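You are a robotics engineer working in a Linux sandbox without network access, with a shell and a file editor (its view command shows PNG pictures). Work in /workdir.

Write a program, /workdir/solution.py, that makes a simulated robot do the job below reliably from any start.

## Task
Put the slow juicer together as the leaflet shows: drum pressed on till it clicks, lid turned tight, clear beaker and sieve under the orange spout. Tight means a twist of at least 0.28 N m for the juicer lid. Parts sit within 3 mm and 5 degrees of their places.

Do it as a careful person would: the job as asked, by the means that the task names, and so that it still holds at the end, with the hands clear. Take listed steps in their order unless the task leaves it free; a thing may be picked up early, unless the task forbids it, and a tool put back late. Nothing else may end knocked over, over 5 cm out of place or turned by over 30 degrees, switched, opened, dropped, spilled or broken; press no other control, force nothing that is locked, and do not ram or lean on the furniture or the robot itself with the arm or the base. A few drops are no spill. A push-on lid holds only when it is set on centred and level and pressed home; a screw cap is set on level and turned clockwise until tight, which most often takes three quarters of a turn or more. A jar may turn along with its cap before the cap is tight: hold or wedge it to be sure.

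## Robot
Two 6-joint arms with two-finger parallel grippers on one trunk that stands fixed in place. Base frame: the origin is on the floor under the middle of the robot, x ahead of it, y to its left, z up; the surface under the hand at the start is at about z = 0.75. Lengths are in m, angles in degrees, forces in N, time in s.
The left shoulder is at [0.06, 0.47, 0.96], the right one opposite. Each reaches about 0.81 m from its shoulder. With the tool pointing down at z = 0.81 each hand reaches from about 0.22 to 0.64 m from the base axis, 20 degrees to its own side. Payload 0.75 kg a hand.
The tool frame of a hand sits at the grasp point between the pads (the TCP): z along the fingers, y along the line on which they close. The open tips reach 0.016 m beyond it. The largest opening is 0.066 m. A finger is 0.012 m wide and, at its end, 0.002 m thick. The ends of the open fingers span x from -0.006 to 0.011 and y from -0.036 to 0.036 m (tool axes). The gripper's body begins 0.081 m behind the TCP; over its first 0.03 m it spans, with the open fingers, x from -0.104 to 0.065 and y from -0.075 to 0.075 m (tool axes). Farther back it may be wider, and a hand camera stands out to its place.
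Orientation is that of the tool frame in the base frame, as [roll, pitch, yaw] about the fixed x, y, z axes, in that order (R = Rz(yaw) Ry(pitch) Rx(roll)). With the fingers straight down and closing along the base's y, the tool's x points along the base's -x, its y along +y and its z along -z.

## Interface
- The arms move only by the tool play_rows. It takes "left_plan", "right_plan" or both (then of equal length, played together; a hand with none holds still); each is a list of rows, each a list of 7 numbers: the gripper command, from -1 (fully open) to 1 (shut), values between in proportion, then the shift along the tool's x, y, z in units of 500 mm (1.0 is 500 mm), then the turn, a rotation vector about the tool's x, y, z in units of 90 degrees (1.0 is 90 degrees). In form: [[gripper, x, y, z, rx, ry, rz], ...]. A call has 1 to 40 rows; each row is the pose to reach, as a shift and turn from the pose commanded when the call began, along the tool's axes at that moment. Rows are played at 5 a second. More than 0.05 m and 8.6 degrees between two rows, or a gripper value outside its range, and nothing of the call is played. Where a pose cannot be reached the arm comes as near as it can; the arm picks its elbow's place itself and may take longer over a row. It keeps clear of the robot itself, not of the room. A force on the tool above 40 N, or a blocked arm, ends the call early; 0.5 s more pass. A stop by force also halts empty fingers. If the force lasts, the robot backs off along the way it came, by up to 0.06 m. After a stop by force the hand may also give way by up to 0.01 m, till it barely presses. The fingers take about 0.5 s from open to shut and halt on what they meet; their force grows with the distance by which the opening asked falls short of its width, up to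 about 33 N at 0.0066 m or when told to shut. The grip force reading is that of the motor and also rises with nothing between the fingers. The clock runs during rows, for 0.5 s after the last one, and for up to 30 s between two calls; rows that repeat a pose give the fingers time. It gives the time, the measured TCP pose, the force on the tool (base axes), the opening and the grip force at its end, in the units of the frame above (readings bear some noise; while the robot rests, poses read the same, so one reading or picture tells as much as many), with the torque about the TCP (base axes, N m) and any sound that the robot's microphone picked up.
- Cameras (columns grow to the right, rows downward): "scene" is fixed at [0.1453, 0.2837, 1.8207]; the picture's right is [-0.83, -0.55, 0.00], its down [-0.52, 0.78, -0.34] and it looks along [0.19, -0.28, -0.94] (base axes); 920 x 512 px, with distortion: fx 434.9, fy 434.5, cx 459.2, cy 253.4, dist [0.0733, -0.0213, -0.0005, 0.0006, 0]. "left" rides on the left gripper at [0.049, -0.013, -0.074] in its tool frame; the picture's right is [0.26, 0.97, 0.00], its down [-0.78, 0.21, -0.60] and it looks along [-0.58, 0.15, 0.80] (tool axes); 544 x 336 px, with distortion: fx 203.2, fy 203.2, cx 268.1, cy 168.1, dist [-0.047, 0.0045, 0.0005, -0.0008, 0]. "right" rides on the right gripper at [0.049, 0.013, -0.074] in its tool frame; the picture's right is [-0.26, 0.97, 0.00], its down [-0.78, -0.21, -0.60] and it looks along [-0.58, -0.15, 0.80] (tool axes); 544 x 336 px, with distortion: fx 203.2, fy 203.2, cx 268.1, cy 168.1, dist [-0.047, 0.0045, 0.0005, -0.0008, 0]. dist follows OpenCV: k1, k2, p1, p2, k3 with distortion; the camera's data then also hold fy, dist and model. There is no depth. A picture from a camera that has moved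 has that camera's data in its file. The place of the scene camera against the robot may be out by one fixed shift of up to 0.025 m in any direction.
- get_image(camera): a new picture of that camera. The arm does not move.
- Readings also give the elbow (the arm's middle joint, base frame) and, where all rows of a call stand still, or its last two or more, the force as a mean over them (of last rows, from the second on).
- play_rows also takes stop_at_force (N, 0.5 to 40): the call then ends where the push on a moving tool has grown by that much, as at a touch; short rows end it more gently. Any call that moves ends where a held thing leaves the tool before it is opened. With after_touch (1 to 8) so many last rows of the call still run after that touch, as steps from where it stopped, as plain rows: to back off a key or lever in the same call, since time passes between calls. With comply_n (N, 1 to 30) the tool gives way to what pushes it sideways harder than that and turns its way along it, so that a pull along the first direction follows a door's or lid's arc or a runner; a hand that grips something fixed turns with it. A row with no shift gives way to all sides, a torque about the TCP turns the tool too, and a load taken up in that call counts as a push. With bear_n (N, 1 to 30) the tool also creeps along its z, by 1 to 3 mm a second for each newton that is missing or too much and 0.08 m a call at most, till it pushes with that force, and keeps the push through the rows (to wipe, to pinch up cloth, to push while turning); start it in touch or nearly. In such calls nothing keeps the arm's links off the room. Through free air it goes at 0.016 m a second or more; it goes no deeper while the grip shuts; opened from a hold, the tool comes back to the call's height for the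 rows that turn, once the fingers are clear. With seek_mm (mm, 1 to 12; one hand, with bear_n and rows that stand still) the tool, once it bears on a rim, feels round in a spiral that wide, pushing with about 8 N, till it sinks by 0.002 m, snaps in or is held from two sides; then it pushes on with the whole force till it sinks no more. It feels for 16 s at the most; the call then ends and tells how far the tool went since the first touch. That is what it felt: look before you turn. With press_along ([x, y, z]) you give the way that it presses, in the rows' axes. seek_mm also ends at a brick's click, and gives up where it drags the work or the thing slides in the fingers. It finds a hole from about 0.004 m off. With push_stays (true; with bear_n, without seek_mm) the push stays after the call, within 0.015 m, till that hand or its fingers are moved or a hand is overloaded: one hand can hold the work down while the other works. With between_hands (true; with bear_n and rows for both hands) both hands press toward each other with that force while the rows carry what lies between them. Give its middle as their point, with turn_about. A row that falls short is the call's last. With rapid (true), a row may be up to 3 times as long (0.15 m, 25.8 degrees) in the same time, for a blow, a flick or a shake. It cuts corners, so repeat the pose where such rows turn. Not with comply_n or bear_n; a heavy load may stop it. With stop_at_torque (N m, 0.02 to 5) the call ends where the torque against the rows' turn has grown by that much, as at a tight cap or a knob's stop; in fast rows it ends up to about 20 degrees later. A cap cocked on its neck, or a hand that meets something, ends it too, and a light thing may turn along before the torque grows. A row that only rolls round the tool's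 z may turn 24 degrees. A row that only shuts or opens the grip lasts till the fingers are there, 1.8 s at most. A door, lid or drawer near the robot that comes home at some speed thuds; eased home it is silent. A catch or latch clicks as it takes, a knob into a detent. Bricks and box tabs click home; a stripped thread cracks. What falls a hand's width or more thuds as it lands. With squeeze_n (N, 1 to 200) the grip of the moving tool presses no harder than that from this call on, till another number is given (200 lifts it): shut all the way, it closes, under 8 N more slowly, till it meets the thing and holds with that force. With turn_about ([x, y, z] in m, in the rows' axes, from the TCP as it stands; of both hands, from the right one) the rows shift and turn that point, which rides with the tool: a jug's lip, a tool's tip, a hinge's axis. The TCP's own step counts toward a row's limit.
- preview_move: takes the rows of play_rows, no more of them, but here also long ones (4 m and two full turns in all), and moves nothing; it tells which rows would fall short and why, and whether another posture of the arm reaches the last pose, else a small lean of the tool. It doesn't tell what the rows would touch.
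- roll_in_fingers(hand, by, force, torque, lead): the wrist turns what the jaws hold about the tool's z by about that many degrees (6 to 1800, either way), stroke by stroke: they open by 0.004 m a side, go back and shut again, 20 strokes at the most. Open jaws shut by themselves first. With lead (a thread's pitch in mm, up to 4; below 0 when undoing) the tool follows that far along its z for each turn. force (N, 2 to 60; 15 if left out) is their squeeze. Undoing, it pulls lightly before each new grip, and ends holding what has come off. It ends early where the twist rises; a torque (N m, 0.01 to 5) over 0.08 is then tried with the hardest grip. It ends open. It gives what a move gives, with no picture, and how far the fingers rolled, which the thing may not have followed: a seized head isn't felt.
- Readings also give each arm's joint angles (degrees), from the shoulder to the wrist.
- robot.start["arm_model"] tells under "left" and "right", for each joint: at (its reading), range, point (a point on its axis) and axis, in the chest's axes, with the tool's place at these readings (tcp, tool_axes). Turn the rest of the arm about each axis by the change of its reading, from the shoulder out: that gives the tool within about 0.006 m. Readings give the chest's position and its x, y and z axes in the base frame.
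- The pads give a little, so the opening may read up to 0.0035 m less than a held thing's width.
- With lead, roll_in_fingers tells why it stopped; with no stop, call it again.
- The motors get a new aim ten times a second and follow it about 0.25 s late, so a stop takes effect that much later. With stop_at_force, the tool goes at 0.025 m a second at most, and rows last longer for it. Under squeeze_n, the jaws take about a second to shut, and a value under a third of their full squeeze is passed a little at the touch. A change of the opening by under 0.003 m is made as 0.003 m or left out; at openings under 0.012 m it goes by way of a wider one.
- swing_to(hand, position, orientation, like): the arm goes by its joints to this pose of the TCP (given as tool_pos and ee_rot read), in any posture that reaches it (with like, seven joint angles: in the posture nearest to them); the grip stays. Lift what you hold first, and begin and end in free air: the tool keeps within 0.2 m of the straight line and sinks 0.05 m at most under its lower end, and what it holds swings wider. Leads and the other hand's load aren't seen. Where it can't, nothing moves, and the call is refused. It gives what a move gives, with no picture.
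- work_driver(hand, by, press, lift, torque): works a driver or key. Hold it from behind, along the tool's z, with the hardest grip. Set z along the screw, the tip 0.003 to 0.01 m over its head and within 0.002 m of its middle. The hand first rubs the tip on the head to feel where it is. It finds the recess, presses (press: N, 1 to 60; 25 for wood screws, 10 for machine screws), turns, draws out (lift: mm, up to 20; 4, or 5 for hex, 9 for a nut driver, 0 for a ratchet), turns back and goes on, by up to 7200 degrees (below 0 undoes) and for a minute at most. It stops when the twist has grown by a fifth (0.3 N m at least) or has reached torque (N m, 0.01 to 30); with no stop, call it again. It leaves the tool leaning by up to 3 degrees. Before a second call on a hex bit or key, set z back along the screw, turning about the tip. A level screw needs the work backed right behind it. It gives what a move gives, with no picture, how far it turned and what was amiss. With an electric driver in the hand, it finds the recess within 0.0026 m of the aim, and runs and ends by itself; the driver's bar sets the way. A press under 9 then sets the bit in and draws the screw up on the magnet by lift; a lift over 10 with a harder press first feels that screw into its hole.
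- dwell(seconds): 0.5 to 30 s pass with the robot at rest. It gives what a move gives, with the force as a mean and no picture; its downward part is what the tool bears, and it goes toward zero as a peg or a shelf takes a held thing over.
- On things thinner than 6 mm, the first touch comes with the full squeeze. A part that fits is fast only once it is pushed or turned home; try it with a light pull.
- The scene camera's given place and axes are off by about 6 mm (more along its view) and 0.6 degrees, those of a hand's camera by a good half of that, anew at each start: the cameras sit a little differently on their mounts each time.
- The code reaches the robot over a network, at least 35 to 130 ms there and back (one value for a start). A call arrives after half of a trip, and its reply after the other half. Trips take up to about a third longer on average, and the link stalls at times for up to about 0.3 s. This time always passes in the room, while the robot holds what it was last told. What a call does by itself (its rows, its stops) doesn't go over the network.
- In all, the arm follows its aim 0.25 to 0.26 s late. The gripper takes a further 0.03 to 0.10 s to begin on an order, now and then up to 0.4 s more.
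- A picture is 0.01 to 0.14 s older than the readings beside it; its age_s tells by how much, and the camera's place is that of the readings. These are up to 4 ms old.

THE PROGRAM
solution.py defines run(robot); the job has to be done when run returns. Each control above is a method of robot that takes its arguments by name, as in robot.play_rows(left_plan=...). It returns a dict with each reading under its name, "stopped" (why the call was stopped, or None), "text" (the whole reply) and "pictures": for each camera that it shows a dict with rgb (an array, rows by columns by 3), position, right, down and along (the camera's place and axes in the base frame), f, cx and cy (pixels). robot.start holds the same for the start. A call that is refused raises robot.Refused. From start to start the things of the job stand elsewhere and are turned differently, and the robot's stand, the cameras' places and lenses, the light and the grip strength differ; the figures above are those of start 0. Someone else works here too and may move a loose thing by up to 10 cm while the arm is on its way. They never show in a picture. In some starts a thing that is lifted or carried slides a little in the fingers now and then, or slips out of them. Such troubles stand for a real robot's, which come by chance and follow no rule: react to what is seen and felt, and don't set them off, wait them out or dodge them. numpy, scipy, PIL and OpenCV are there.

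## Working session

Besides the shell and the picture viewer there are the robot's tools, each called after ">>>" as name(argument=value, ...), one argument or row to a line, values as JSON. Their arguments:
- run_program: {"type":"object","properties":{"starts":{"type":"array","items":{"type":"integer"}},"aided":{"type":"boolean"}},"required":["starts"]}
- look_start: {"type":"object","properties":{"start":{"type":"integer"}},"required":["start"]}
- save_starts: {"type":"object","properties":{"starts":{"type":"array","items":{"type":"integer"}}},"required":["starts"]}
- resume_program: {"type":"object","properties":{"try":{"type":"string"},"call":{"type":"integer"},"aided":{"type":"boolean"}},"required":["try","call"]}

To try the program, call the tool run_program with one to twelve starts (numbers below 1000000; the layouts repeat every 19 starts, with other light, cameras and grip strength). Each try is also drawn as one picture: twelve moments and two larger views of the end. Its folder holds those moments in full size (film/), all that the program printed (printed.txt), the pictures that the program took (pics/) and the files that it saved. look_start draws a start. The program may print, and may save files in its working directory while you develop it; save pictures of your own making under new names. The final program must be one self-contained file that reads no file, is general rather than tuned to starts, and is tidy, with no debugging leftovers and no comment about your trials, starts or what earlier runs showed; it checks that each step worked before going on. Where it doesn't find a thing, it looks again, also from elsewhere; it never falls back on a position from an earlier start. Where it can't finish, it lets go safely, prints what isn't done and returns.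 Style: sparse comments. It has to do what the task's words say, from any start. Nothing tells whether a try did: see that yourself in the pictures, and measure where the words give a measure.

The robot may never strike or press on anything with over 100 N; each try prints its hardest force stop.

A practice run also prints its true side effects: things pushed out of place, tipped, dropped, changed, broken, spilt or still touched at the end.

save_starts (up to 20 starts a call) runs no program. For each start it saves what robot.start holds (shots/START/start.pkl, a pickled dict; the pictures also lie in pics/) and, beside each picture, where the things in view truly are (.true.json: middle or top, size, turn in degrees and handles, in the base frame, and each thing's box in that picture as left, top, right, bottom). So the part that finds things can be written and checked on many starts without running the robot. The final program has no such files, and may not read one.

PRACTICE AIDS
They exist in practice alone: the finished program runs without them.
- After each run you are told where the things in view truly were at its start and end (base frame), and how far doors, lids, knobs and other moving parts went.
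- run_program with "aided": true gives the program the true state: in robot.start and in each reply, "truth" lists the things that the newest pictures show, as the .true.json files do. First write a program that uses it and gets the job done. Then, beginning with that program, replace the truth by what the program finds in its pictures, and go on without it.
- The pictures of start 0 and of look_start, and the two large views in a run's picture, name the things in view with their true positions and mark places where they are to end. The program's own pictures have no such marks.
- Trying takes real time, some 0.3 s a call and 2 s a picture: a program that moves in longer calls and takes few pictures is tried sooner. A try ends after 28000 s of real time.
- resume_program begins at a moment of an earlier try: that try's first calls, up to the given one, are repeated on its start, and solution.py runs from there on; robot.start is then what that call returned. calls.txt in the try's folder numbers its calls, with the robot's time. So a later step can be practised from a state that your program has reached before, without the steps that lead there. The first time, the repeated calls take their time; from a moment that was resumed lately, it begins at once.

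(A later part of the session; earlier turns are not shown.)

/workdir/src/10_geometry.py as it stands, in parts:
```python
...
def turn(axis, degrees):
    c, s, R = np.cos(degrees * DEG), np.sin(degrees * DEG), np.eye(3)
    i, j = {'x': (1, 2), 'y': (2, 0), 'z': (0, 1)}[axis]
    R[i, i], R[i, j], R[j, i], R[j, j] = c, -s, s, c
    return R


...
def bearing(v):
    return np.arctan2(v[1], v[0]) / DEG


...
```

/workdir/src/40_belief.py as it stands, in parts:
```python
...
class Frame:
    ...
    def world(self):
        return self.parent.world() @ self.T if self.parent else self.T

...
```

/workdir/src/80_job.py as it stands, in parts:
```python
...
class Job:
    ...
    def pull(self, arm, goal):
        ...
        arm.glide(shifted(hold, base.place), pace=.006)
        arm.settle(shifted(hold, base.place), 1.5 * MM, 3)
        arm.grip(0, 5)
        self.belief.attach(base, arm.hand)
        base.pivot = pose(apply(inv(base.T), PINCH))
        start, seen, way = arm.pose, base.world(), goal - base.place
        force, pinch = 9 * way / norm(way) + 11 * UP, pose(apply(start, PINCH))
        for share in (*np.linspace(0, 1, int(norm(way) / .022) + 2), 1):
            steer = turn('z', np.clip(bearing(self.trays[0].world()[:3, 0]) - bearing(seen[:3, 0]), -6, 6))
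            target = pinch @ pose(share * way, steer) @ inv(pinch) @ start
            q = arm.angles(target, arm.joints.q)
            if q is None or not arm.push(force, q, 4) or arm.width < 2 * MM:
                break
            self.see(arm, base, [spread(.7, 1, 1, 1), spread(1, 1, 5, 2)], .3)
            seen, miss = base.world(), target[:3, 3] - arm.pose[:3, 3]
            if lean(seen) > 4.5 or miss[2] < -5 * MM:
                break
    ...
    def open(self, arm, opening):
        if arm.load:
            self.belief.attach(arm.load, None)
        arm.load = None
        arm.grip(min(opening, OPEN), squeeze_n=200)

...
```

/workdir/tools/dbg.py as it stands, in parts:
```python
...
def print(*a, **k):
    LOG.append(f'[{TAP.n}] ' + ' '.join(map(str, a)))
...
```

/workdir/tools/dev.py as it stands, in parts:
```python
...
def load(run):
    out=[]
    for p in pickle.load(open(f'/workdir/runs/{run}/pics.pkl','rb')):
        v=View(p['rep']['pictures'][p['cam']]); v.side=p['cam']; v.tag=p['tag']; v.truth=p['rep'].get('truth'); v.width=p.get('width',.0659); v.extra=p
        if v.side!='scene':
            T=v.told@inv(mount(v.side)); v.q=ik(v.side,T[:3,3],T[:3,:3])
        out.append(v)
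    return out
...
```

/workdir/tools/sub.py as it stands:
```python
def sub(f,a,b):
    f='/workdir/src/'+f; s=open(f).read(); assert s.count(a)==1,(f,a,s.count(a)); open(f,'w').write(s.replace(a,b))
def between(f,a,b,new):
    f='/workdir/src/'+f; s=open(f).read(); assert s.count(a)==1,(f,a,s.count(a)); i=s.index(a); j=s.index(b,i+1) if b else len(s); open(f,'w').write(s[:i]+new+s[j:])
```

>>> run_program(
  starts=[94,92,69,72,68,77],
  aided=true,
)

```text
start 94: the program ran to its end; ended at 226 s after 104 calls; force stops 0; side effects: none; picture: runs/053_start94/film.png
truly, at the start (base frame, m): slow juicer base middle [0.5, 0.055, 0.813], turned -90.0 degrees; green wiper cage middle [0.427, 0.282, 0.781], turned -91.0 degrees; clear juice beaker middle [0.319, 0.49, 0.786], turned -91.0 degrees; froth sieve middle [0.317, 0.396, 0.769], turned -91.0 degrees; orange seal middle [0.316, 0.314, 0.759], turned -91.0 degrees; cone strainer middle [0.442, -0.282, 0.786], turned -91.0 degrees; black pulp beaker middle [0.441, -0.376, 0.786], turned -91.0 degrees; brown auger middle [0.326, -0.165, 0.788], turned -91.0 degrees; cream feed cone middle [0.331, -0.257, 0.771], turned -91.0 degrees; black pusher middle [0.329, -0.351, 0.79], turned -91.0 degrees; juicing drum middle [0.43, 0.439, 0.779], turned -91.0 degrees; juicer lid middle [0.438, -0.172, 0.796], turned -91.0 degrees; right juicer tray middle [0.386, -0.266, 0.756], turned -91.0 degrees; bar spoon middle [0.525, -0.31, 0.754], turned 88.0 degrees; left juicer tray middle [0.375, 0.385, 0.756], turned -91.0 degrees; blue ice cream ball middle [0.613, -0.22, 0.779], turned -10.0 degrees
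truly, at the end (base frame, m): slow juicer base middle [0.337, 0.061, 0.813], turned -73.0 degrees; green wiper cage middle [0.427, 0.282, 0.781], turned -91.0 degrees; clear juice beaker middle [0.319, 0.49, 0.786], turned -91.0 degrees; froth sieve middle [0.317, 0.396, 0.769], turned -91.0 degrees; orange seal middle [0.316, 0.314, 0.759], turned -91.0 degrees; cone strainer middle [0.442, -0.282, 0.786], turned -91.0 degrees; black pulp beaker middle [0.441, -0.376, 0.786], turned -91.0 degrees; brown auger middle [0.326, -0.165, 0.788], turned -91.0 degrees; cream feed cone middle [0.331, -0.257, 0.771], turned -91.0 degrees; black pusher middle [0.329, -0.351, 0.79], turned -91.0 degrees; juicing drum middle [0.43, 0.439, 0.779], turned -91.0 degrees; juicer lid middle [0.438, -0.172, 0.796], turned -91.0 degrees; left juicer tray middle [0.375, 0.385, 0.756], turned -91.0 degrees; paper straw middle [0.573, 0.631, 0.858], turned -84.0 degrees; paper straw middle [0.545, 0.68, 0.858], turned 145.0 degrees; right juicer tray middle [0.386, -0.266, 0.756], turned -91.0 degrees
40] PUSH [-8.2, 0.4, 11.0] at [421.4, 71.5, 869.8] F [15.3, -5.1, -6.8] w 4.0 grip z 107.4 lean 0.4 ([0.466, 0.062, 0.813], [0.75, 0.876], -85.0, 0)
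[42] PUSH [-9.7, -0.2, 11.0] at [402.1, 71.3, 870.2] F [14.8, -4.7, -6.8] w 3.3 grip z 107.9 lean 0.4 ([0.447, 0.064, 0.813], [0.75, 0.876], -82.0, 0)
[44] PUSH [-11.3, -0.7, 11.0] at [382.7, 70.9, 870.8] F [14.7, -3.1, -10.7] w 3.3 grip z 108.3 lean 0.2 ([0.428, 0.064, 0.813], [0.75, 0.876], -82.0, 0)
[46] PUSH [-12.8, -1.1, 11.0] at [358.9, 69.5, 871.2] F [17.8, -3.4, -6.9] w 3.3 grip z 108.9 lean 0.6 ([0.406, 0.063, 0.816], [0.75, 0.882], -81.0, 3)
[48] PUSH [-13.1, -1.1, 12.9] at [338.8, 68.4, 871.6] F [15.5, -3.0, -9.2] w 3.3 grip z 109.4 lean 2.7 ([0.384, 0.062, 0.814], [0.75, 0.878], -81.0, 1)
[50] PUSH [-13.1, -0.8, 12.9] at [318.2, 67.3, 871.8] F [13.4, -3.4, -11.2] w 3.3 grip z 110.1 lean 0.6 ([0.362, 0.061, 0.813], [0.75, 0.876], -81.0, 0)
[52] PUSH [-12.7, -0.2, 12.9] at [299.4, 67.3, 871.9] F [13.6, -3.7, -9.4] w 3.0 grip z 110.4 lean 0.1 ([0.344, 0.061, 0.813], [0.75, 0.876], -80.0, 0)
[54] PUSH [-12.6, 0.4, 12.9] at [298.3, 67.1, 871.7] F [13.7, -3.4, -9.3] w 3.0 grip z 110.7 lean 0.3 ([0.343, 0.061, 0.813], [0.75, 0.876], -81.0, 0)
[62] Base: the base is not where it was; looking again.
[70] PULL left [436.1, 78.1, 750.1] [343.1, 65.1, 750.0]
[77] PUSH [-8.9, -1.3, 11.0] at [382.5, 74.5, 869.4] F [-2.0, 7.0, -6.6] w 3.6 grip z 105.9 lean 0.8 ([0.426, 0.07, 0.813], [0.75, 0.876], -79.0, 0)
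[79] PUSH [-5.2, -0.9, 13.3] at [381.2, 73.6, 869.4] F [13.5, -5.1, -7.9] w 3.6 grip z 107.0 lean 4.5 ([0.425, 0.07, 0.813], [0.75, 0.876], -79.0, 0)
[81] PUSH [-6.7, -1.0, 13.3] at [364.6, 72.5, 870.0] F [12.9, -4.2, -8.6] w 3.6 grip z 107.4 lean 0.4 ([0.408, 0.07, 0.813], [0.75, 0.876], -77.0, 0)
[83] PUSH [-8.9, -1.6, 13.3] at [343.5, 68.4, 870.7] F [14.4, -4.7, -11.2] w 3.0 grip z 108.0 lean 0.3 ([0.387, 0.069, 0.813], [0.75, 0.876], -74.0, 0)
[85] PUSH [-10.4, -1.8, 13.3] at [323.9, 65.6, 871.3] F [14.0, -4.9, -12.8] w 3.3 grip z 108.9 lean 0.3 ([0.367, 0.067, 0.813], [0.75, 0.876], -73.0, 0)
[87] PUSH [-11.6, -1.9, 13.3] at [304.0, 61.4, 871.2] F [15.3, -4.2, -9.5] w 3.0 grip z 109.5 lean 0.4 ([0.347, 0.063, 0.813], [0.75, 0.876], -73.0, 0)
[89] PUSH [-12.6, -1.6, 13.3] at [295.0, 59.6, 871.5] F [11.2, -2.3, -11.7] w 3.0 grip z 109.8 lean 0.9 ([0.338, 0.061, 0.813], [0.75, 0.876], -73.0, 0)
[102] DONE [336.6, 68.4, 750.0] ([0.337, 0.061, 0.813], [0.75, 0.876], -73.0, 0)
[102] The juicer is put together.

start 92: the program ran to its end; ended at 173 s after 80 calls; force stops 0; side effects: none; picture: runs/053_start92/film.png
truly, at the start (base frame, m): slow juicer base middle [0.464, -0.047, 0.813], turned -93.0 degrees; green wiper cage middle [0.382, 0.158, 0.781], turned -92.0 degrees; clear juice beaker middle [0.276, 0.367, 0.786], turned -92.0 degrees; froth sieve middle [0.273, 0.273, 0.769], turned -92.0 degrees; orange seal middle [0.27, 0.191, 0.759], turned -92.0 degrees; cone strainer middle [0.389, -0.407, 0.786], turned -89.0 degrees; black pulp beaker middle [0.39, -0.501, 0.786], turned -89.0 degrees; brown auger middle [0.268, -0.294, 0.788], turned -89.0 degrees; cream feed cone middle [0.276, -0.385, 0.771], turned -89.0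 degrees; black pusher middle [0.278, -0.479, 0.79], turned -89.0 degrees; juicing drum middle [0.386, 0.315, 0.779], turned -92.0 degrees; juicer lid middle [0.38, -0.297, 0.796], turned -89.0 degrees; bar spoon middle [0.475, -0.41, 0.754], turned 88.0 degrees; left juicer tray middle [0.331, 0.261, 0.756], turned -92.0 degrees; juicer leaflet middle [0.655, -0.045, 0.883], turned -90.0 degrees; right juicer tray middle [0.332, -0.392, 0.756], turned -89.0 degrees
truly, at the end (base frame, m): slow juicer base middle [0.301, -0.065, 0.813], turned -98.0 degrees; green wiper cage middle [0.382, 0.158, 0.781], turned -92.0 degrees; clear juice beaker middle [0.276, 0.367, 0.786], turned -92.0 degrees; froth sieve middle [0.273, 0.273, 0.769], turned -92.0 degrees; orange seal middle [0.27, 0.191, 0.759], turned -92.0 degrees; cone strainer middle [0.389, -0.407, 0.786], turned -89.0 degrees; black pulp beaker middle [0.39, -0.501, 0.786], turned -89.0 degrees; brown auger middle [0.268, -0.294, 0.788], turned -89.0 degrees; cream feed cone middle [0.276, -0.385, 0.771], turned -89.0 degrees; black pusher middle [0.278, -0.479, 0.79], turned -89.0 degrees; juicing drum middle [0.386, 0.315, 0.779], turned -92.0 degrees; juicer lid middle [0.38, -0.297, 0.796], turned -89.0 degrees; right juicer tray middle [0.332, -0.392, 0.756], turned -89.0 degrees; window handle middle [0.196, -0.799, 1.287], turned to 0.0 degrees (shut 0.0, open 90.0); pint glass middle [0.52, 0.561, 0.825], turned -90.0 degrees; tall glass middle [0.54, 0.45, 0.825], turned -90.0 degrees
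truly, parts that move: window handle turns from 0 (shut) to 90 (open) degrees: 0 at the start, 0 to 0 on the way, 0 at the end
[27] PULL right [466.3, -47.7, 750.0] [310.0, -66.6, 750.0]
[34] PUSH [-8.9, -1.1, 11.0] at [418.0, -48.2, 868.9] F [10.7, 2.5, -5.8] w 4.5 grip z 106.5 lean 0.2 ([0.461, -0.047, 0.813], [0.75, 0.876], -93.0, 0)
[36] PUSH [-8.1, -1.1, 11.0] at [406.0, -51.0, 869.4] F [15.9, 7.9, -8.1] w 4.5 grip z 106.6 lean 0.5 ([0.449, -0.05, 0.813], [0.75, 0.876], -93.0, 0)
[38] PUSH [-9.6, -0.9, 11.0] at [386.1, -54.5, 871.2] F [13.9, 4.6, -7.5] w 4.5 grip z 107.3 lean 0.1 ([0.429, -0.053, 0.813], [0.75, 0.876], -93.0, 0)
[40] PUSH [-10.9, -0.4, 11.0] at [364.6, -55.4, 872.2] F [14.5, 3.4, -6.4] w 4.2 grip z 108.7 lean 0.1 ([0.409, -0.055, 0.814], [0.75, 0.879], -94.0, 2)
[42] PUSH [-11.7, -0.3, 11.3] at [344.8, -56.2, 873.1] F [13.8, 3.4, -10.2] w 3.6 grip z 109.9 lean 1.1 ([0.389, -0.057, 0.814], [0.75, 0.879], -95.0, 1)
[44] PUSH [-12.3, -0.7, 11.3] at [323.4, -58.0, 874.0] F [15.7, 5.6, -7.8] w 3.4 grip z 110.8 lean 1.0 ([0.368, -0.059, 0.815], [0.75, 0.88], -95.0, 2)
[52] PULL right [369.5, -61.6, 750.0] [310.0, -66.9, 750.0]
[57] PUSH [-9.0, -0.8, 11.0] at [315.8, -61.7, 869.1] F [1.8, -5.4, -10.2] w 4.5 grip z 106.3 lean 1.1 ([0.356, -0.061, 0.813], [0.75, 0.876], -95.0, 0)
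[59] PUSH [-6.5, -0.3, 11.0] at [311.4, -62.3, 869.0] F [13.7, 7.4, -11.3] w 4.5 grip z 106.8 lean 1.3 ([0.352, -0.061, 0.813], [0.75, 0.876], -96.0, 0)
[61] PUSH [-8.6, -0.1, 11.0] at [292.2, -64.0, 870.6] F [13.4, 3.2, -9.0] w 4.5 grip z 106.9 lean 0.4 ([0.333, -0.063, 0.813], [0.75, 0.876], -96.0, 0)
[63] PUSH [-10.9, 0.0, 11.0] at [269.5, -65.0, 872.3] F [14.5, 2.9, -7.8] w 3.6 grip z 108.1 lean 0.1 ([0.31, -0.065, 0.813], [0.75, 0.876], -97.0, 0)
[65] PUSH [-12.4, -0.1, 11.0] at [261.0, -64.3, 872.8] F [10.1, -1.8, -5.5] w 3.1 grip z 109.8 lean 0.8 ([0.301, -0.065, 0.813], [0.75, 0.876], -98.0, 0)
[78] DONE [305.9, -66.5, 750.1] ([0.301, -0.065, 0.813], [0.75, 0.876], -98.0, 0)
[78] The juicer is put together.

start 69: the program ran to its end; ended at 176 s after 80 calls; force stops 0; side effects: none; picture: runs/053_start69/film.png
truly, at the start (base frame, m): slow juicer base middle [0.5, 0.055, 0.813], turned -90.0 degrees; green wiper cage middle [0.441, 0.268, 0.781], turned -92.0 degrees; clear juice beaker middle [0.334, 0.477, 0.786], turned -92.0 degrees; froth sieve middle [0.332, 0.383, 0.769], turned -92.0 degrees; orange seal middle [0.33, 0.301, 0.759], turned -92.0 degrees; cone strainer middle [0.436, -0.271, 0.786], turned -92.0 degrees; black pulp beaker middle [0.433, -0.365, 0.786], turned -92.0 degrees; brown auger middle [0.322, -0.152, 0.788], turned -92.0 degrees; cream feed cone middle [0.325, -0.244, 0.771], turned -92.0 degrees; black pusher middle [0.322, -0.338, 0.79], turned -92.0 degrees; juicing drum middle [0.445, 0.425, 0.779], turned -92.0 degrees; juicer lid middle [0.434, -0.161, 0.796], turned -92.0 degrees; right juicer tray middle [0.381, -0.254, 0.756], turned -92.0 degrees; bar spoon middle [0.525, -0.31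, 0.754], turned 88.0 degrees; left juicer tray middle [0.39, 0.371, 0.756], turned -92.0 degrees; blue ice cream ball middle [0.613, -0.22, 0.779], turned -10.0 degrees
truly, at the end (base frame, m): slow juicer base middle [0.345, 0.059, 0.813], turned -89.0 degrees; green wiper cage middle [0.441, 0.268, 0.781], turned -92.0 degrees; clear juice beaker middle [0.334, 0.477, 0.786], turned -92.0 degrees; froth sieve middle [0.332, 0.383, 0.769], turned -92.0 degrees; orange seal middle [0.33, 0.301, 0.759], turned -92.0 degrees; cone strainer middle [0.436, -0.271, 0.786], turned -92.0 degrees; black pulp beaker middle [0.433, -0.365, 0.786], turned -92.0 degrees; brown auger middle [0.322, -0.152, 0.788], turned -92.0 degrees; cream feed cone middle [0.325, -0.244, 0.771], turned -92.0 degrees; black pusher middle [0.322, -0.338, 0.79], turned -92.0 degrees; juicing drum middle [0.445, 0.425, 0.779], turned -92.0 degrees; juicer lid middle [0.434, -0.161, 0.796], turned -92.0 degrees; left juicer tray middle [0.39, 0.371, 0.756], turned -92.0 degrees; paper straw middle [0.573, 0.631, 0.858], turned -84.0 degrees; paper straw middle [0.545, 0.68, 0.858], turned 145.0 degrees; paper straw middle [0.552, 0.686, 0.858], turned 134.0 degrees
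[28] PULL left [501.0, 58.6, 750.2] [351.5, 62.5, 750.0]
[36] PUSH [-9.0, 0.2, 11.0] at [451.1, 62.9, 869.3] F [3.2, 4.0, -11.5] w 4.8 grip z 106.3 lean 0.8 ([0.495, 0.055, 0.813], [0.75, 0.876], -91.0, 0)
[38] PUSH [-7.6, -0.1, 11.0] at [441.1, 64.6, 869.7] F [18.2, -8.6, -8.6] w 4.7 grip z 106.6 lean 1.1 ([0.486, 0.057, 0.813], [0.75, 0.876], -91.0, 0)
[40] PUSH [-9.7, -0.8, 11.0] at [418.9, 66.2, 871.6] F [18.0, -4.4, -9.5] w 4.8 grip z 107.0 lean 0.1 ([0.465, 0.059, 0.815], [0.75, 0.879], -91.0, 2)
[42] PUSH [-11.5, -1.8, 11.7] at [397.2, 65.7, 873.0] F [17.2, -3.3, -6.3] w 4.4 grip z 108.2 lean 1.9 ([0.443, 0.059, 0.814], [0.75, 0.879], -90.0, 2)
[44] PUSH [-13.2, -2.5, 12.4] at [371.3, 64.0, 874.1] F [17.9, -2.7, -7.3] w 4.3 grip z 109.7 lean 1.5 ([0.42, 0.057, 0.818], [0.749, 0.886], -90.0, 5)
[52] PULL left [418.8, 60.9, 750.0] [353.8, 62.8, 750.0]
[57] PUSH [-9.0, 0.2, 11.0] at [368.8, 65.5, 868.8] F [5.8, 1.0, -8.7] w 4.8 grip z 106.3 lean 0.4 ([0.41, 0.058, 0.813], [0.75, 0.876], -90.0, 0)
[59] PUSH [-7.7, -0.1, 11.0] at [360.0, 66.8, 869.8] F [15.6, -5.9, -9.4] w 4.8 grip z 106.5 lean 0.6 ([0.401, 0.059, 0.813], [0.75, 0.876], -90.0, 0)
[61] PUSH [-10.2, -0.6, 11.0] at [336.0, 67.9, 871.4] F [15.2, -4.2, -8.5] w 4.8 grip z 106.9 lean 0.2 ([0.379, 0.061, 0.815], [0.75, 0.88], -90.0, 2)
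[63] PUSH [-11.9, -1.3, 12.4] at [312.3, 67.2, 873.0] F [15.9, -4.0, -8.2] w 4.4 grip z 108.5 lean 2.4 ([0.356, 0.06, 0.816], [0.75, 0.882], -90.0, 3)
[65] PUSH [-13.0, -1.7, 14.6] at [303.6, 64.7, 873.4] F [10.4, 1.1, -6.3] w 4.1 grip z 109.9 lean 2.7 ([0.345, 0.059, 0.813], [0.75, 0.876], -89.0, 0)
[78] DONE [348.5, 62.0, 750.0] ([0.345, 0.059, 0.813], [0.75, 0.876], -89.0, 0)
[78] The juicer is put together.

start 72: the program ran to its end; ended at 175 s after 79 calls; force stops 0; side effects: none; picture: runs/053_start72/film.png
truly, at the start (base frame, m): slow juicer base middle [0.55, 0.005, 0.813], turned -90.0 degrees; green wiper cage middle [0.499, 0.208, 0.781], turned -90.0 degrees; clear juice beaker middle [0.387, 0.414, 0.786], turned -90.0 degrees; froth sieve middle [0.387, 0.32, 0.769], turned -90.0 degrees; orange seal middle [0.387, 0.238, 0.759], turned -90.0 degrees; cone strainer middle [0.493, -0.333, 0.786], turned -92.0 degrees; black pulp beaker middle [0.489, -0.427, 0.786], turned -92.0 degrees; brown auger middle [0.38, -0.212, 0.788], turned -92.0 degrees; cream feed cone middle [0.382, -0.305, 0.771], turned -92.0 degrees; black pusher middle [0.378, -0.399, 0.79], turned -92.0 degrees; juicing drum middle [0.499, 0.365, 0.779], turned -90.0 degrees; juicer lid middle [0.491, -0.223, 0.796], turned -92.0 degrees; left juicer tray middle [0.445, 0.31, 0.756], turned -90.0 degrees; right juicer tray middle [0.437, -0.315, 0.756], turned -92.0 degrees
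truly, at the end (base frame, m): slow juicer base middle [0.415, -0.003, 0.813], turned -88.0 degrees; green wiper cage middle [0.499, 0.208, 0.781], turned -90.0 degrees; clear juice beaker middle [0.387, 0.414, 0.786], turned -90.0 degrees; froth sieve middle [0.387, 0.32, 0.769], turned -90.0 degrees; orange seal middle [0.387, 0.238, 0.759], turned -90.0 degrees; cone strainer middle [0.493, -0.333, 0.786], turned -92.0 degrees; black pulp beaker middle [0.489, -0.427, 0.786], turned -92.0 degrees; brown auger middle [0.38, -0.212, 0.788], turned -92.0 degrees; cream feed cone middle [0.382, -0.305, 0.771], turned -92.0 degrees; black pusher middle [0.378, -0.399, 0.79], turned -92.0 degrees; juicing drum middle [0.499, 0.365, 0.779], turned -90.0 degrees; juicer lid middle [0.491, -0.223, 0.796], turned -92.0 degrees; window handle middle [0.296, -0.749, 1.287], turned to 0.0 degrees (shut 0.0, open 90.0); right juicer tray middle [0.437, -0.315, 0.756], turned -92.0 degrees; left juicer tray middle [0.445, 0.31, 0.756], turned -90.0 degrees; paper straw middle [0.595, 0.63, 0.858], turned 145.0 degrees
truly, parts that move: window handle turns from 0 (shut) to 90 (open) degrees: 0 at the start, 0 to 0 on the way, 0 at the end
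[28] PULL left [549.8, 5.7, 750.1] [406.7, -1.2, 750.0]
[36] PUSH [-9.0, -0.5, 11.0] at [504.0, 11.3, 869.3] F [14.6, -4.4, -9.6] w 4.7 grip z 107.0 lean 0.1 ([0.549, 0.005, 0.813], [0.75, 0.876], -90.0, 0)
[38] PUSH [-8.6, -0.4, 11.0] at [488.6, 12.7, 869.7] F [19.1, -7.0, -9.0] w 5.0 grip z 106.7 lean 0.5 ([0.534, 0.007, 0.813], [0.75, 0.876], -89.0, 0)
[40] PUSH [-9.7, -1.1, 11.0] at [470.7, 12.9, 871.3] F [17.4, -3.0, -7.5] w 4.7 grip z 107.5 lean 0.5 ([0.516, 0.008, 0.813], [0.75, 0.876], -89.0, 0)
[42] PUSH [-11.6, -2.2, 11.0] at [450.8, 12.0, 871.6] F [15.0, -1.2, -8.2] w 4.7 grip z 108.6 lean 0.1 ([0.501, 0.007, 0.819], [0.749, 0.889], -89.0, 7)
[50] PULL left [501.0, 7.9, 750.0] [409.5, -1.0, 750.0]
[56] PUSH [-9.0, -0.9, 11.0] at [451.0, 10.5, 869.0] F [6.4, 1.8, -10.2] w 4.7 grip z 106.2 lean 0.8 ([0.492, 0.007, 0.813], [0.75, 0.876], -89.0, 0)
[58] PUSH [-7.6, -1.1, 11.0] at [446.0, 10.6, 869.3] F [19.4, -8.4, -8.3] w 4.7 grip z 106.9 lean 1.2 ([0.488, 0.007, 0.813], [0.75, 0.876], -89.0, 0)
[60] PUSH [-10.3, -1.9, 11.0] at [427.9, 9.7, 870.9] F [17.6, -4.9, -9.5] w 4.7 grip z 107.0 lean 0.1 ([0.47, 0.007, 0.813], [0.75, 0.877], -89.0, 0)
[62] PUSH [-13.0, -3.0, 11.0] at [405.6, 6.5, 872.3] F [16.9, -2.8, -9.9] w 4.7 grip z 108.4 lean 0.1 ([0.449, 0.003, 0.815], [0.75, 0.881], -89.0, 2)
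[64] PUSH [-14.5, -3.6, 12.0] at [380.1, 1.3, 874.1] F [14.7, -0.4, -7.2] w 4.0 grip z 109.9 lean 2.0 ([0.424, -0.001, 0.815], [0.75, 0.881], -88.0, 3)
[77] DONE [420.5, -0.8, 750.1] ([0.415, -0.003, 0.813], [0.75, 0.876], -88.0, 0)
[77] The juicer is put together.

start 68: the program ran to its end; ended at 178 s after 82 calls; force stops 0; side effects: none; picture: runs/053_start68/film.png
truly, at the start (base frame, m): slow juicer base middle [0.602, 0.056, 0.813], turned -92.0 degrees; green wiper cage middle [0.531, 0.266, 0.781], turned -92.0 degrees; clear juice beaker middle [0.427, 0.476, 0.786], turned -92.0 degrees; froth sieve middle [0.423, 0.382, 0.769], turned -92.0 degrees; orange seal middle [0.42, 0.3, 0.759], turned -92.0 degrees; cone strainer middle [0.539, -0.267, 0.786], turned -87.0 degrees; black pulp beaker middle [0.544, -0.361, 0.786], turned -87.0 degrees; brown auger middle [0.416, -0.157, 0.788], turned -87.0 degrees; cream feed cone middle [0.426, -0.248, 0.771], turned -87.0 degrees; black pusher middle [0.431, -0.342, 0.79], turned -87.0 degrees; juicing drum middle [0.537, 0.423, 0.779], turned -92.0 degrees; juicer lid middle [0.528, -0.157, 0.796], turned -87.0 degrees; right juicer tray middle [0.482, -0.254, 0.756], turned -87.0 degrees
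truly, at the end (base frame, m): slow juicer base middle [0.446, 0.062, 0.813], turned -91.0 degrees; green wiper cage middle [0.531, 0.266, 0.781], turned -92.0 degrees; clear juice beaker middle [0.427, 0.476, 0.786], turned -92.0 degrees; froth sieve middle [0.423, 0.382, 0.769], turned -92.0 degrees; orange seal middle [0.42, 0.3, 0.759], turned -92.0 degrees; cone strainer middle [0.539, -0.267, 0.786], turned -87.0 degrees; black pulp beaker middle [0.544, -0.361, 0.786], turned -87.0 degrees; brown auger middle [0.416, -0.157, 0.788], turned -87.0 degrees; cream feed cone middle [0.426, -0.248, 0.771], turned -87.0 degrees; black pusher middle [0.431, -0.342, 0.79], turned -87.0 degrees; juicing drum middle [0.537, 0.423, 0.779], turned -92.0 degrees; juicer lid middle [0.528, -0.157, 0.796], turned -87.0 degrees; window handle middle [0.346, -0.699, 1.287], turned to 0.0 degrees (shut 0.0, open 90.0); left juicer tray middle [0.481, 0.37, 0.756], turned -92.0 degrees
truly, parts that move: window handle turns from 0 (shut) to 90 (open) degrees: 0 at the start, 0 to 0 on the way, 0 at the end
[28] PULL left [603.7, 55.2, 750.2] [447.7, 57.5, 750.0]
[36] PUSH [-9.0, 0.1, 11.0] at [556.3, 60.4, 868.8] F [16.8, -5.0, -10.7] w 4.4 grip z 107.3 lean 0.1 ([0.6, 0.057, 0.813], [0.75, 0.876], -91.0, 0)
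[38] PUSH [-8.5, 0.2, 11.0] at [540.4, 62.5, 869.8] F [20.6, -6.3, -9.2] w 4.4 grip z 106.9 lean 0.4 ([0.584, 0.06, 0.813], [0.75, 0.876], -91.0, 0)
[40] PUSH [-9.0, -0.4, 11.0] at [523.8, 64.6, 870.7] F [17.4, -3.9, -9.7] w 4.4 grip z 107.7 lean 0.5 ([0.568, 0.062, 0.813], [0.75, 0.876], -91.0, 0)
[42] PUSH [-10.3, -1.5, 11.0] at [503.3, 65.5, 871.8] F [17.2, -2.4, -9.1] w 4.2 grip z 108.8 lean 0.5 ([0.548, 0.062, 0.814], [0.75, 0.878], -92.0, 1)
[44] PUSH [-11.3, -2.8, 11.0] at [483.7, 64.5, 872.7] F [17.9, -1.7, -8.1] w 4.0 grip z 110.0 lean 0.4 ([0.529, 0.061, 0.814], [0.75, 0.879], -92.0, 1)
[46] PUSH [-12.3, -3.7, 11.2] at [462.2, 62.9, 873.6] F [17.7, 0.2, -6.9] w 4.0 grip z 110.8 lean 1.4 ([0.509, 0.059, 0.816], [0.749, 0.883], -92.0, 4)
[54] PULL left [507.3, 56.9, 750.0] [449.6, 58.2, 750.0]
[59] PUSH [-9.0, 0.2, 11.0] at [460.8, 61.5, 869.0] F [11.1, -2.4, -10.1] w 4.6 grip z 106.3 lean 0.3 ([0.502, 0.058, 0.813], [0.75, 0.876], -92.0, 0)
[61] PUSH [-8.7, 0.1, 11.0] at [446.3, 63.7, 869.8] F [18.0, -6.7, -8.5] w 4.6 grip z 106.7 lean 0.4 ([0.487, 0.06, 0.813], [0.75, 0.876], -92.0, 0)
[63] PUSH [-9.8, -0.4, 11.0] at [428.7, 65.5, 871.5] F [17.0, -4.3, -8.6] w 4.6 grip z 107.7 lean 0.2 ([0.47, 0.062, 0.813], [0.75, 0.876], -92.0, 0)
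[65] PUSH [-11.3, -1.4, 11.0] at [408.2, 65.6, 873.1] F [14.9, -1.8, -8.7] w 4.4 grip z 108.8 lean 0.1 ([0.45, 0.062, 0.814], [0.75, 0.877], -92.0, 1)
[67] PUSH [-12.5, -2.3, 11.0] at [405.7, 65.0, 873.1] F [14.4, 1.1, -7.0] w 4.2 grip z 110.8 lean 0.4 ([0.447, 0.062, 0.813], [0.75, 0.876], -91.0, 0)
[80] DONE [449.4, 61.3, 750.0] ([0.446, 0.062, 0.813], [0.75, 0.876], -91.0, 0)
[80] The juicer is put together.

start 77: the program ran to its end; ended at 171 s after 79 calls; force stops 0; side effects: none; picture: runs/053_start77/film.png
truly, at the start (base frame, m): slow juicer base middle [0.6, 0.055, 0.813], turned -90.0 degrees; green wiper cage middle [0.549, 0.258, 0.781], turned -90.0 degrees; clear juice beaker middle [0.437, 0.464, 0.786], turned -90.0 degrees; froth sieve middle [0.437, 0.37, 0.769], turned -90.0 degrees; orange seal middle [0.437, 0.288, 0.759], turned -90.0 degrees; cone strainer middle [0.531, -0.292, 0.786], turned -91.0 degrees; black pulp beaker middle [0.531, -0.386, 0.786], turned -91.0 degrees; brown auger middle [0.414, -0.175, 0.788], turned -91.0 degrees; cream feed cone middle [0.42, -0.267, 0.771], turned -91.0 degrees; black pusher middle [0.419, -0.361, 0.79], turned -91.0 degrees; juicing drum middle [0.549, 0.415, 0.779], turned -90.0 degrees; juicer lid middle [0.526, -0.182, 0.796], turned -91.0 degrees; left juicer tray middle [0.495, 0.36, 0.756], turned -90.0 degrees; right juicer tray middle [0.475, -0.275, 0.756], turned -91.0 degrees
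truly, at the end (base frame, m): slow juicer base middle [0.46, 0.042, 0.813], turned -87.0 degrees; green wiper cage middle [0.549, 0.258, 0.781], turned -90.0 degrees; clear juice beaker middle [0.437, 0.464, 0.786], turned -90.0 degrees; cone strainer middle [0.531, -0.292, 0.786], turned -91.0 degrees; black pulp beaker middle [0.531, -0.386, 0.786], turned -91.0 degrees; brown auger middle [0.414, -0.175, 0.788], turned -91.0 degrees; cream feed cone middle [0.42, -0.267, 0.771], turned -91.0 degrees; black pusher middle [0.419, -0.361, 0.79], turned -91.0 degrees; juicing drum middle [0.549, 0.415, 0.779], turned -90.0 degrees; juicer lid middle [0.526, -0.182, 0.796], turned -91.0 degrees; window handle middle [0.346, -0.699, 1.287], turned to 0.0 degrees (shut 0.0, open 90.0); left juicer tray middle [0.495, 0.36, 0.756], turned -90.0 degrees
truly, parts that move: window handle turns from 0 (shut) to 90 (open) degrees: 0 at the start, 0 to 0 on the way, 0 at the end
[28] PULL left [601.6, 61.7, 750.1] [451.7, 47.5, 750.0]
[36] PUSH [-9.0, -0.9, 11.0] at [556.1, 68.4, 868.3] F [20.1, -5.1, -6.3] w 4.9 grip z 106.9 lean 0.1 ([0.599, 0.055, 0.813], [0.75, 0.876], -90.0, 0)
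[38] PUSH [-8.7, -0.8, 11.0] at [538.5, 69.6, 869.1] F [16.6, -1.4, -8.6] w 4.9 grip z 106.8 lean 0.4 ([0.582, 0.058, 0.813], [0.75, 0.876], -88.0, 0)
[40] PUSH [-9.5, -1.7, 11.0] at [521.0, 69.4, 870.4] F [20.1, -3.3, -8.3] w 4.6 grip z 107.4 lean 0.1 ([0.565, 0.058, 0.814], [0.75, 0.878], -88.0, 1)
[42] PUSH [-11.5, -3.1, 11.3] at [495.6, 66.3, 871.8] F [18.8, -1.5, -8.6] w 4.6 grip z 108.6 lean 0.8 ([0.543, 0.055, 0.817], [0.749, 0.885], -88.0, 5)
[50] PULL left [541.9, 61.8, 750.0] [454.2, 48.1, 750.0]
[56] PUSH [-8.9, -1.4, 11.0] at [488.6, 63.0, 869.0] F [-6.0, 11.3, -8.6] w 4.9 grip z 106.0 lean 1.2 ([0.529, 0.054, 0.813], [0.75, 0.876], -88.0, 0)
[58] PUSH [-6.4, -1.6, 11.0] at [487.6, 63.3, 869.3] F [18.2, -5.4, -6.5] w 4.9 grip z 106.9 lean 1.8 ([0.529, 0.054, 0.813], [0.75, 0.876], -88.0, 0)
[60] PUSH [-8.9, -2.7, 11.0] at [469.7, 62.2, 870.5] F [16.5, -2.0, -5.3] w 4.9 grip z 107.0 lean 0.1 ([0.511, 0.054, 0.813], [0.75, 0.877], -88.0, 0)
[62] PUSH [-11.4, -4.3, 11.0] at [450.2, 58.8, 872.0] F [17.4, -0.7, -8.2] w 4.6 grip z 108.1 lean 0.4 ([0.492, 0.051, 0.814], [0.75, 0.878], -88.0, 1)
[64] PUSH [-13.2, -5.7, 11.4] at [426.4, 51.2, 873.5] F [17.7, 0.1, -9.8] w 4.2 grip z 109.7 lean 1.3 ([0.468, 0.044, 0.814], [0.75, 0.878], -87.0, 1)
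[77] DONE [465.0, 47.0, 750.0] ([0.46, 0.042, 0.813], [0.75, 0.876], -87.0, 0)
[77] The juicer is put together.
```

```bash
cd /workdir
cd tools; PYTHONPATH=. python3 - <<'EOF'
from sub import *
sub('80_job.py', "steer = turn('z', np.clip(bearing(self.trays[0].world()[:3, 0]) - bearing(seen[:3, 0]), -6, 6))", "steer = turn('z', 1.5 * np.clip(bearing(self.trays[0].world()[:3, 0]) - bearing(seen[:3, 0]), -6, 6))")
EOF
cd ..; awk '/DROPPED clear/{f=1} f' runs/050_start93/log.txt | cut -c1-200 | head -90
```

```text
[81] DROPPED clear beaker 12/25 from [372.6, 364.6, 909.6]
[81] Clear beaker: it slipped out of the fingers.
[82]      move l 10 by [-7.5, 5.4, 58.5] miss [-2.1, -0.8, -2.6] F [3.0, -0.3, 1.0] w 66.0 
[82]   recovered
[83]      move l 7 by [-25.9, -5.9, -29.1] miss [-0.7, 1.9, -0.5] F [-1.9, 0.8, -1.9] w 66.0 
[84]    fit left t 0.64 d0.4
[85]      move l 6 by [-52.7, 41.0, -53.9] miss [-1.2, 1.0, -1.4] F [1.9, -1.3, -0.9] w 66.0 
[86]    fit left t 0.66 d0.8
[87]      move l 13 by [27.5, -22.3, -3.4] miss [0.7, 0.6, -0.2] F [-0.8, 1.0, 0.0] w 66.0 
[88]    fit left t 0.65 d0.5
[88]   survey: missing [] clear 0.28 0.25 0.24
[88]   SOUGHT clear beaker [406.6, 299.6, 783.5] 90 true ([0.382, 0.313, 0.783], [0.745, 0.821], 62.0, 90)
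[88]   choose clear beaker left [0.4, 45.0, 0.0, 0.0, 0.0]
[88]   choose clear beaker right [inf, 70.0, 0.0, 0.0, 0.0]
[89]      move l 9 by [8.5, -29.6, -87.5] miss [0.4, 0.9, -1.3] F [-0.7, 0.0, -1.1] w 66.0 
[90]    fit clear  0.31 d2.1
[90]    fit clear  0.37 d17.4
[90]    fit clear  0.33 d5.5
[90] Clear beaker: it is not where it was.
[91]      move l 10 by [-13.8, 11.3, 54.7] miss [-0.1, -1.3, -0.0] F [2.5, -1.3, 0.3] w 66.0 
[91]   recovered
[92]    call 92 says None | left hand out of reach, approached as far as the arm can: row 2 (row 2: the arm can't take that pose from this posture; short by 0.008 m and 1.0 degrees)
[92]      move l 11 by [66.4, -65.5, 93.4] miss [-32.1, 75.4, -74.5] F [-4.0, 1.8, -1.4] w 66.0 
[92] FAILED clear beaker GiveUp() ([0.382, 0.313, 0.783], [0.745, 0.821], 62.0, 90)
[92] Stopped: the left arm cannot reach. Not fitted: clear beaker, black beaker, sieve, drum, seal, cage, strainer, auger, lid, feed cone, pusher.
[92] While withdrawing: the left arm cannot reach.
[93]      move l 11 by [-81.4, 101.6, 183.6] miss [2.1, -1.8, 1.1] F [-1.2, 0.2, 0.4] w 66.0 
```

```bash
cd /workdir; cat > /tmp/b.py <<'EOF'
import pickle,sys,numpy as np
np.set_printoptions(precision=1,suppress=True,linewidth=200)
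start,first,calls,log=pickle.load(open(f'runs/{sys.argv[1]}/tape.pkl','rb'))
for e in log:
    if e[0]=='move' and e[1] in eval(sys.argv[2]): print(e[1],e[2],'from',e[3],'\n',e[4],'\n got',e[5])
EOF
python3 /tmp/b.py 050_start93 "[91,92]"; grep -n "out of reach" runs/0[345]*/log.txt | cut -c1-230 | head -20;  awk '/DROPPED clear/{f=1} f' runs/050_start95/log.txt | grep -v "     move" | cut -c1-200 | head -40
```

```text
91 left from [-18.9   5.  152.   18.9 -20.7 -13.9] 
 [[-18.8   2.8 152.1  21.1 -18.8 -16.1]
 [-18.6   0.6 152.3  23.8 -16.9 -18.7]
 [-18.4  -1.6 152.4  27.1 -15.1 -22.1]
 [-18.3  -3.8 152.4  31.4 -13.2 -26.4]
 [-18.1  -6.  152.4  37.  -11.5 -32. ]
 [-17.9  -8.2 152.4  44.3  -9.9 -39.3]
 [-17.7 -10.4 152.3  54.   -8.5 -49. ]
 [-17.6 -12.5 152.2  66.3  -7.5 -61.3]
 [-17.4 -14.6 152.1  80.8  -7.1 -75.9]
 [-17.2 -16.6 151.9  96.1  -7.2 -91.2]] 
 got [-17.  -16.5 151.8  96.4  -7.8 -91.4]
92 left from [-17.  -16.5 151.8  96.4  -7.8 -91.4] 
 [[-18.  -13.4 145.7  87.5   0.9 -83.5]
 [-19.  -10.3 139.6  78.7   9.5 -75.6]
 [-20.   -7.2 133.6  69.9  18.1 -67.7]
 [-21.   -4.2 127.5  61.   26.8 -59.7]
 [-22.   -1.1 121.4  52.2  35.4 -51.8]
 [-23.    2.  115.3  43.4  44.  -43.9]
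 [-24.    5.1 109.3  34.5  52.7 -35.9]
 [-25.    8.1 103.2  25.7  61.3 -28. ]
 [-26.   11.2  97.1  16.9  69.9 -20.1]
 [-27.   14.3  91.1   8.   78.6 -12.1]
 [-28.   17.4  85.   -0.8  87.2  -4.2]] 
 got [-17.8 -14.1 147.   97.3  -0.9 -93.2]
runs/039_start53/log.txt:541:[573] Pusher: it is out of reach.
runs/039_start53/log.txt:546:[574] Pusher: it is out of reach.
runs/039_start53/log.txt:551:[575] Pusher: it is out of reach.
runs/039_start53/log.txt:556:[576] Pusher: it is out of reach.
runs/039_start53/log.txt:560:[576] Pusher: it is out of reach.
runs/039_start53/log.txt:564:[576] Pusher: it is out of reach.
runs/039_start53/log.txt:568:[576] Pusher: it is out of reach.
runs/043_start73/log.txt:146:[400]    call 400 says None | right hand out of reach, approached as far as the arm can: row 9 (row 9: the arm would meet the robot's body; short by 0.006 m and 4.0 degrees)
runs/043_start73/log.txt:153:[402]    call 402 says None | right hand out of reach, approached as far as the arm can: row 6 (row 6: the arm would meet the robot's body; short by 0.008 m and 6.0 degrees)
runs/043_start73/log.txt:160:[404]    call 404 says None | right hand out of reach, approached as far as the arm can: row 12 (row 12: the arm would meet the robot's body; short by 0.006 m and 4.0 degrees)
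runs/043_start73/log.txt:167:[406]    call 406 says None | right hand out of reach, approached as far as the arm can: row 5 (row 5: the arm would meet the robot's body; short by 0.013 m and 5.0 degrees)
runs/043_start73/log.txt:174:[408]    call 408 says None | right hand out of reach, approached as far as the arm can: row 3 (row 3: the arm would meet the robot's body; short by 0.022 m and 4.0 degrees)
runs/050_start92/log.txt:1463:[919]    call 919 says None | right hand out of reach, approached as far as the arm can: row 2 (row 2: the arm would meet the robot's body; short by 0.005 m and 0.0 degrees)
runs/050_start92/log.txt:1465:[920]    call 920 says None | right hand out of reach, approached as far as the arm can: row 1 (row 1: the arm would meet the robot's body; short by 0.004 m and 1.0 degrees)
runs/050_start92/log.txt:1467:[921]    call 921 says None | right hand out of reach, approached as far as the arm can: row 1 (row 1: the arm would meet the robot's body; short by 0.005 m and 1.0 degrees)
runs/050_start92/log.txt:1469:[922]    call 922 says None | right hand out of reach, approached as far as the arm can: row 1 (row 1: the arm would meet the robot's body; short by 0.005 m and 1.0 degrees)
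runs/050_start93/log.txt:130:[92]    call 92 says None | left hand out of reach, approached as far as the arm can: row 2 (row 2: the arm can't take that pose from this posture; short by 0.008 m and 1.0 degrees)
runs/050_start95/log.txt:140:[96]    call 96 says None | left hand out of reach, approached as far as the arm can: row 3 (row 3: the arm can't take that pose from this posture; short by 0.021 m and 4.0 degrees)
[79] DROPPED clear beaker 13/27 from [422.4, 388.6, 910.4]
[79] Clear beaker: it slipped out of the fingers.
[80]   recovered
[82]    fit left t 0.65 d0.5
[84]    fit left t 0.66 d0.5
[86]    fit left t 0.64 d0.2
[86]   survey: missing ['clear beaker'] clear 0.27 0.24 0.23
[88]    fit left t 0.64 d1.4
[90]    fit left t 0.65 d0.3
[92]    fit left t 0.64 d0.6
[92]   survey: missing [] clear 0.31 0.29 0.28
[92]   SOUGHT clear beaker [478.6, 338.2, 783.5] 90 true ([0.455, 0.342, 0.783], [0.741, 0.825], -97.0, 90)
[92]   choose clear beaker left [0.1, 45.0, 0.0, 0.0, 0.0]
[92]   choose clear beaker right [inf, 70.0, 0.0, 0.0, 0.0]
[94]    fit clear  0.29 d4.4
[94]    fit clear  0.35 d14.4
[94]    fit clear  0.35 d4.8
[94] Clear beaker: it is not where it was.
[95]   recovered
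[96]    call 96 says None | left hand out of reach, approached as far as the arm can: row 3 (row 3: the arm can't take that pose from this posture; short by 0.021 m and 4.0 degrees)
[96] FAILED clear beaker GiveUp() ([0.455, 0.342, 0.783], [0.741, 0.825], -97.0, 90)
[96] Stopped: the left arm cannot reach. Not fitted: clear beaker, black beaker, sieve, drum, seal, cage, strainer, auger, lid, feed cone, pusher.
[96] While withdrawing: the left arm cannot reach.
```

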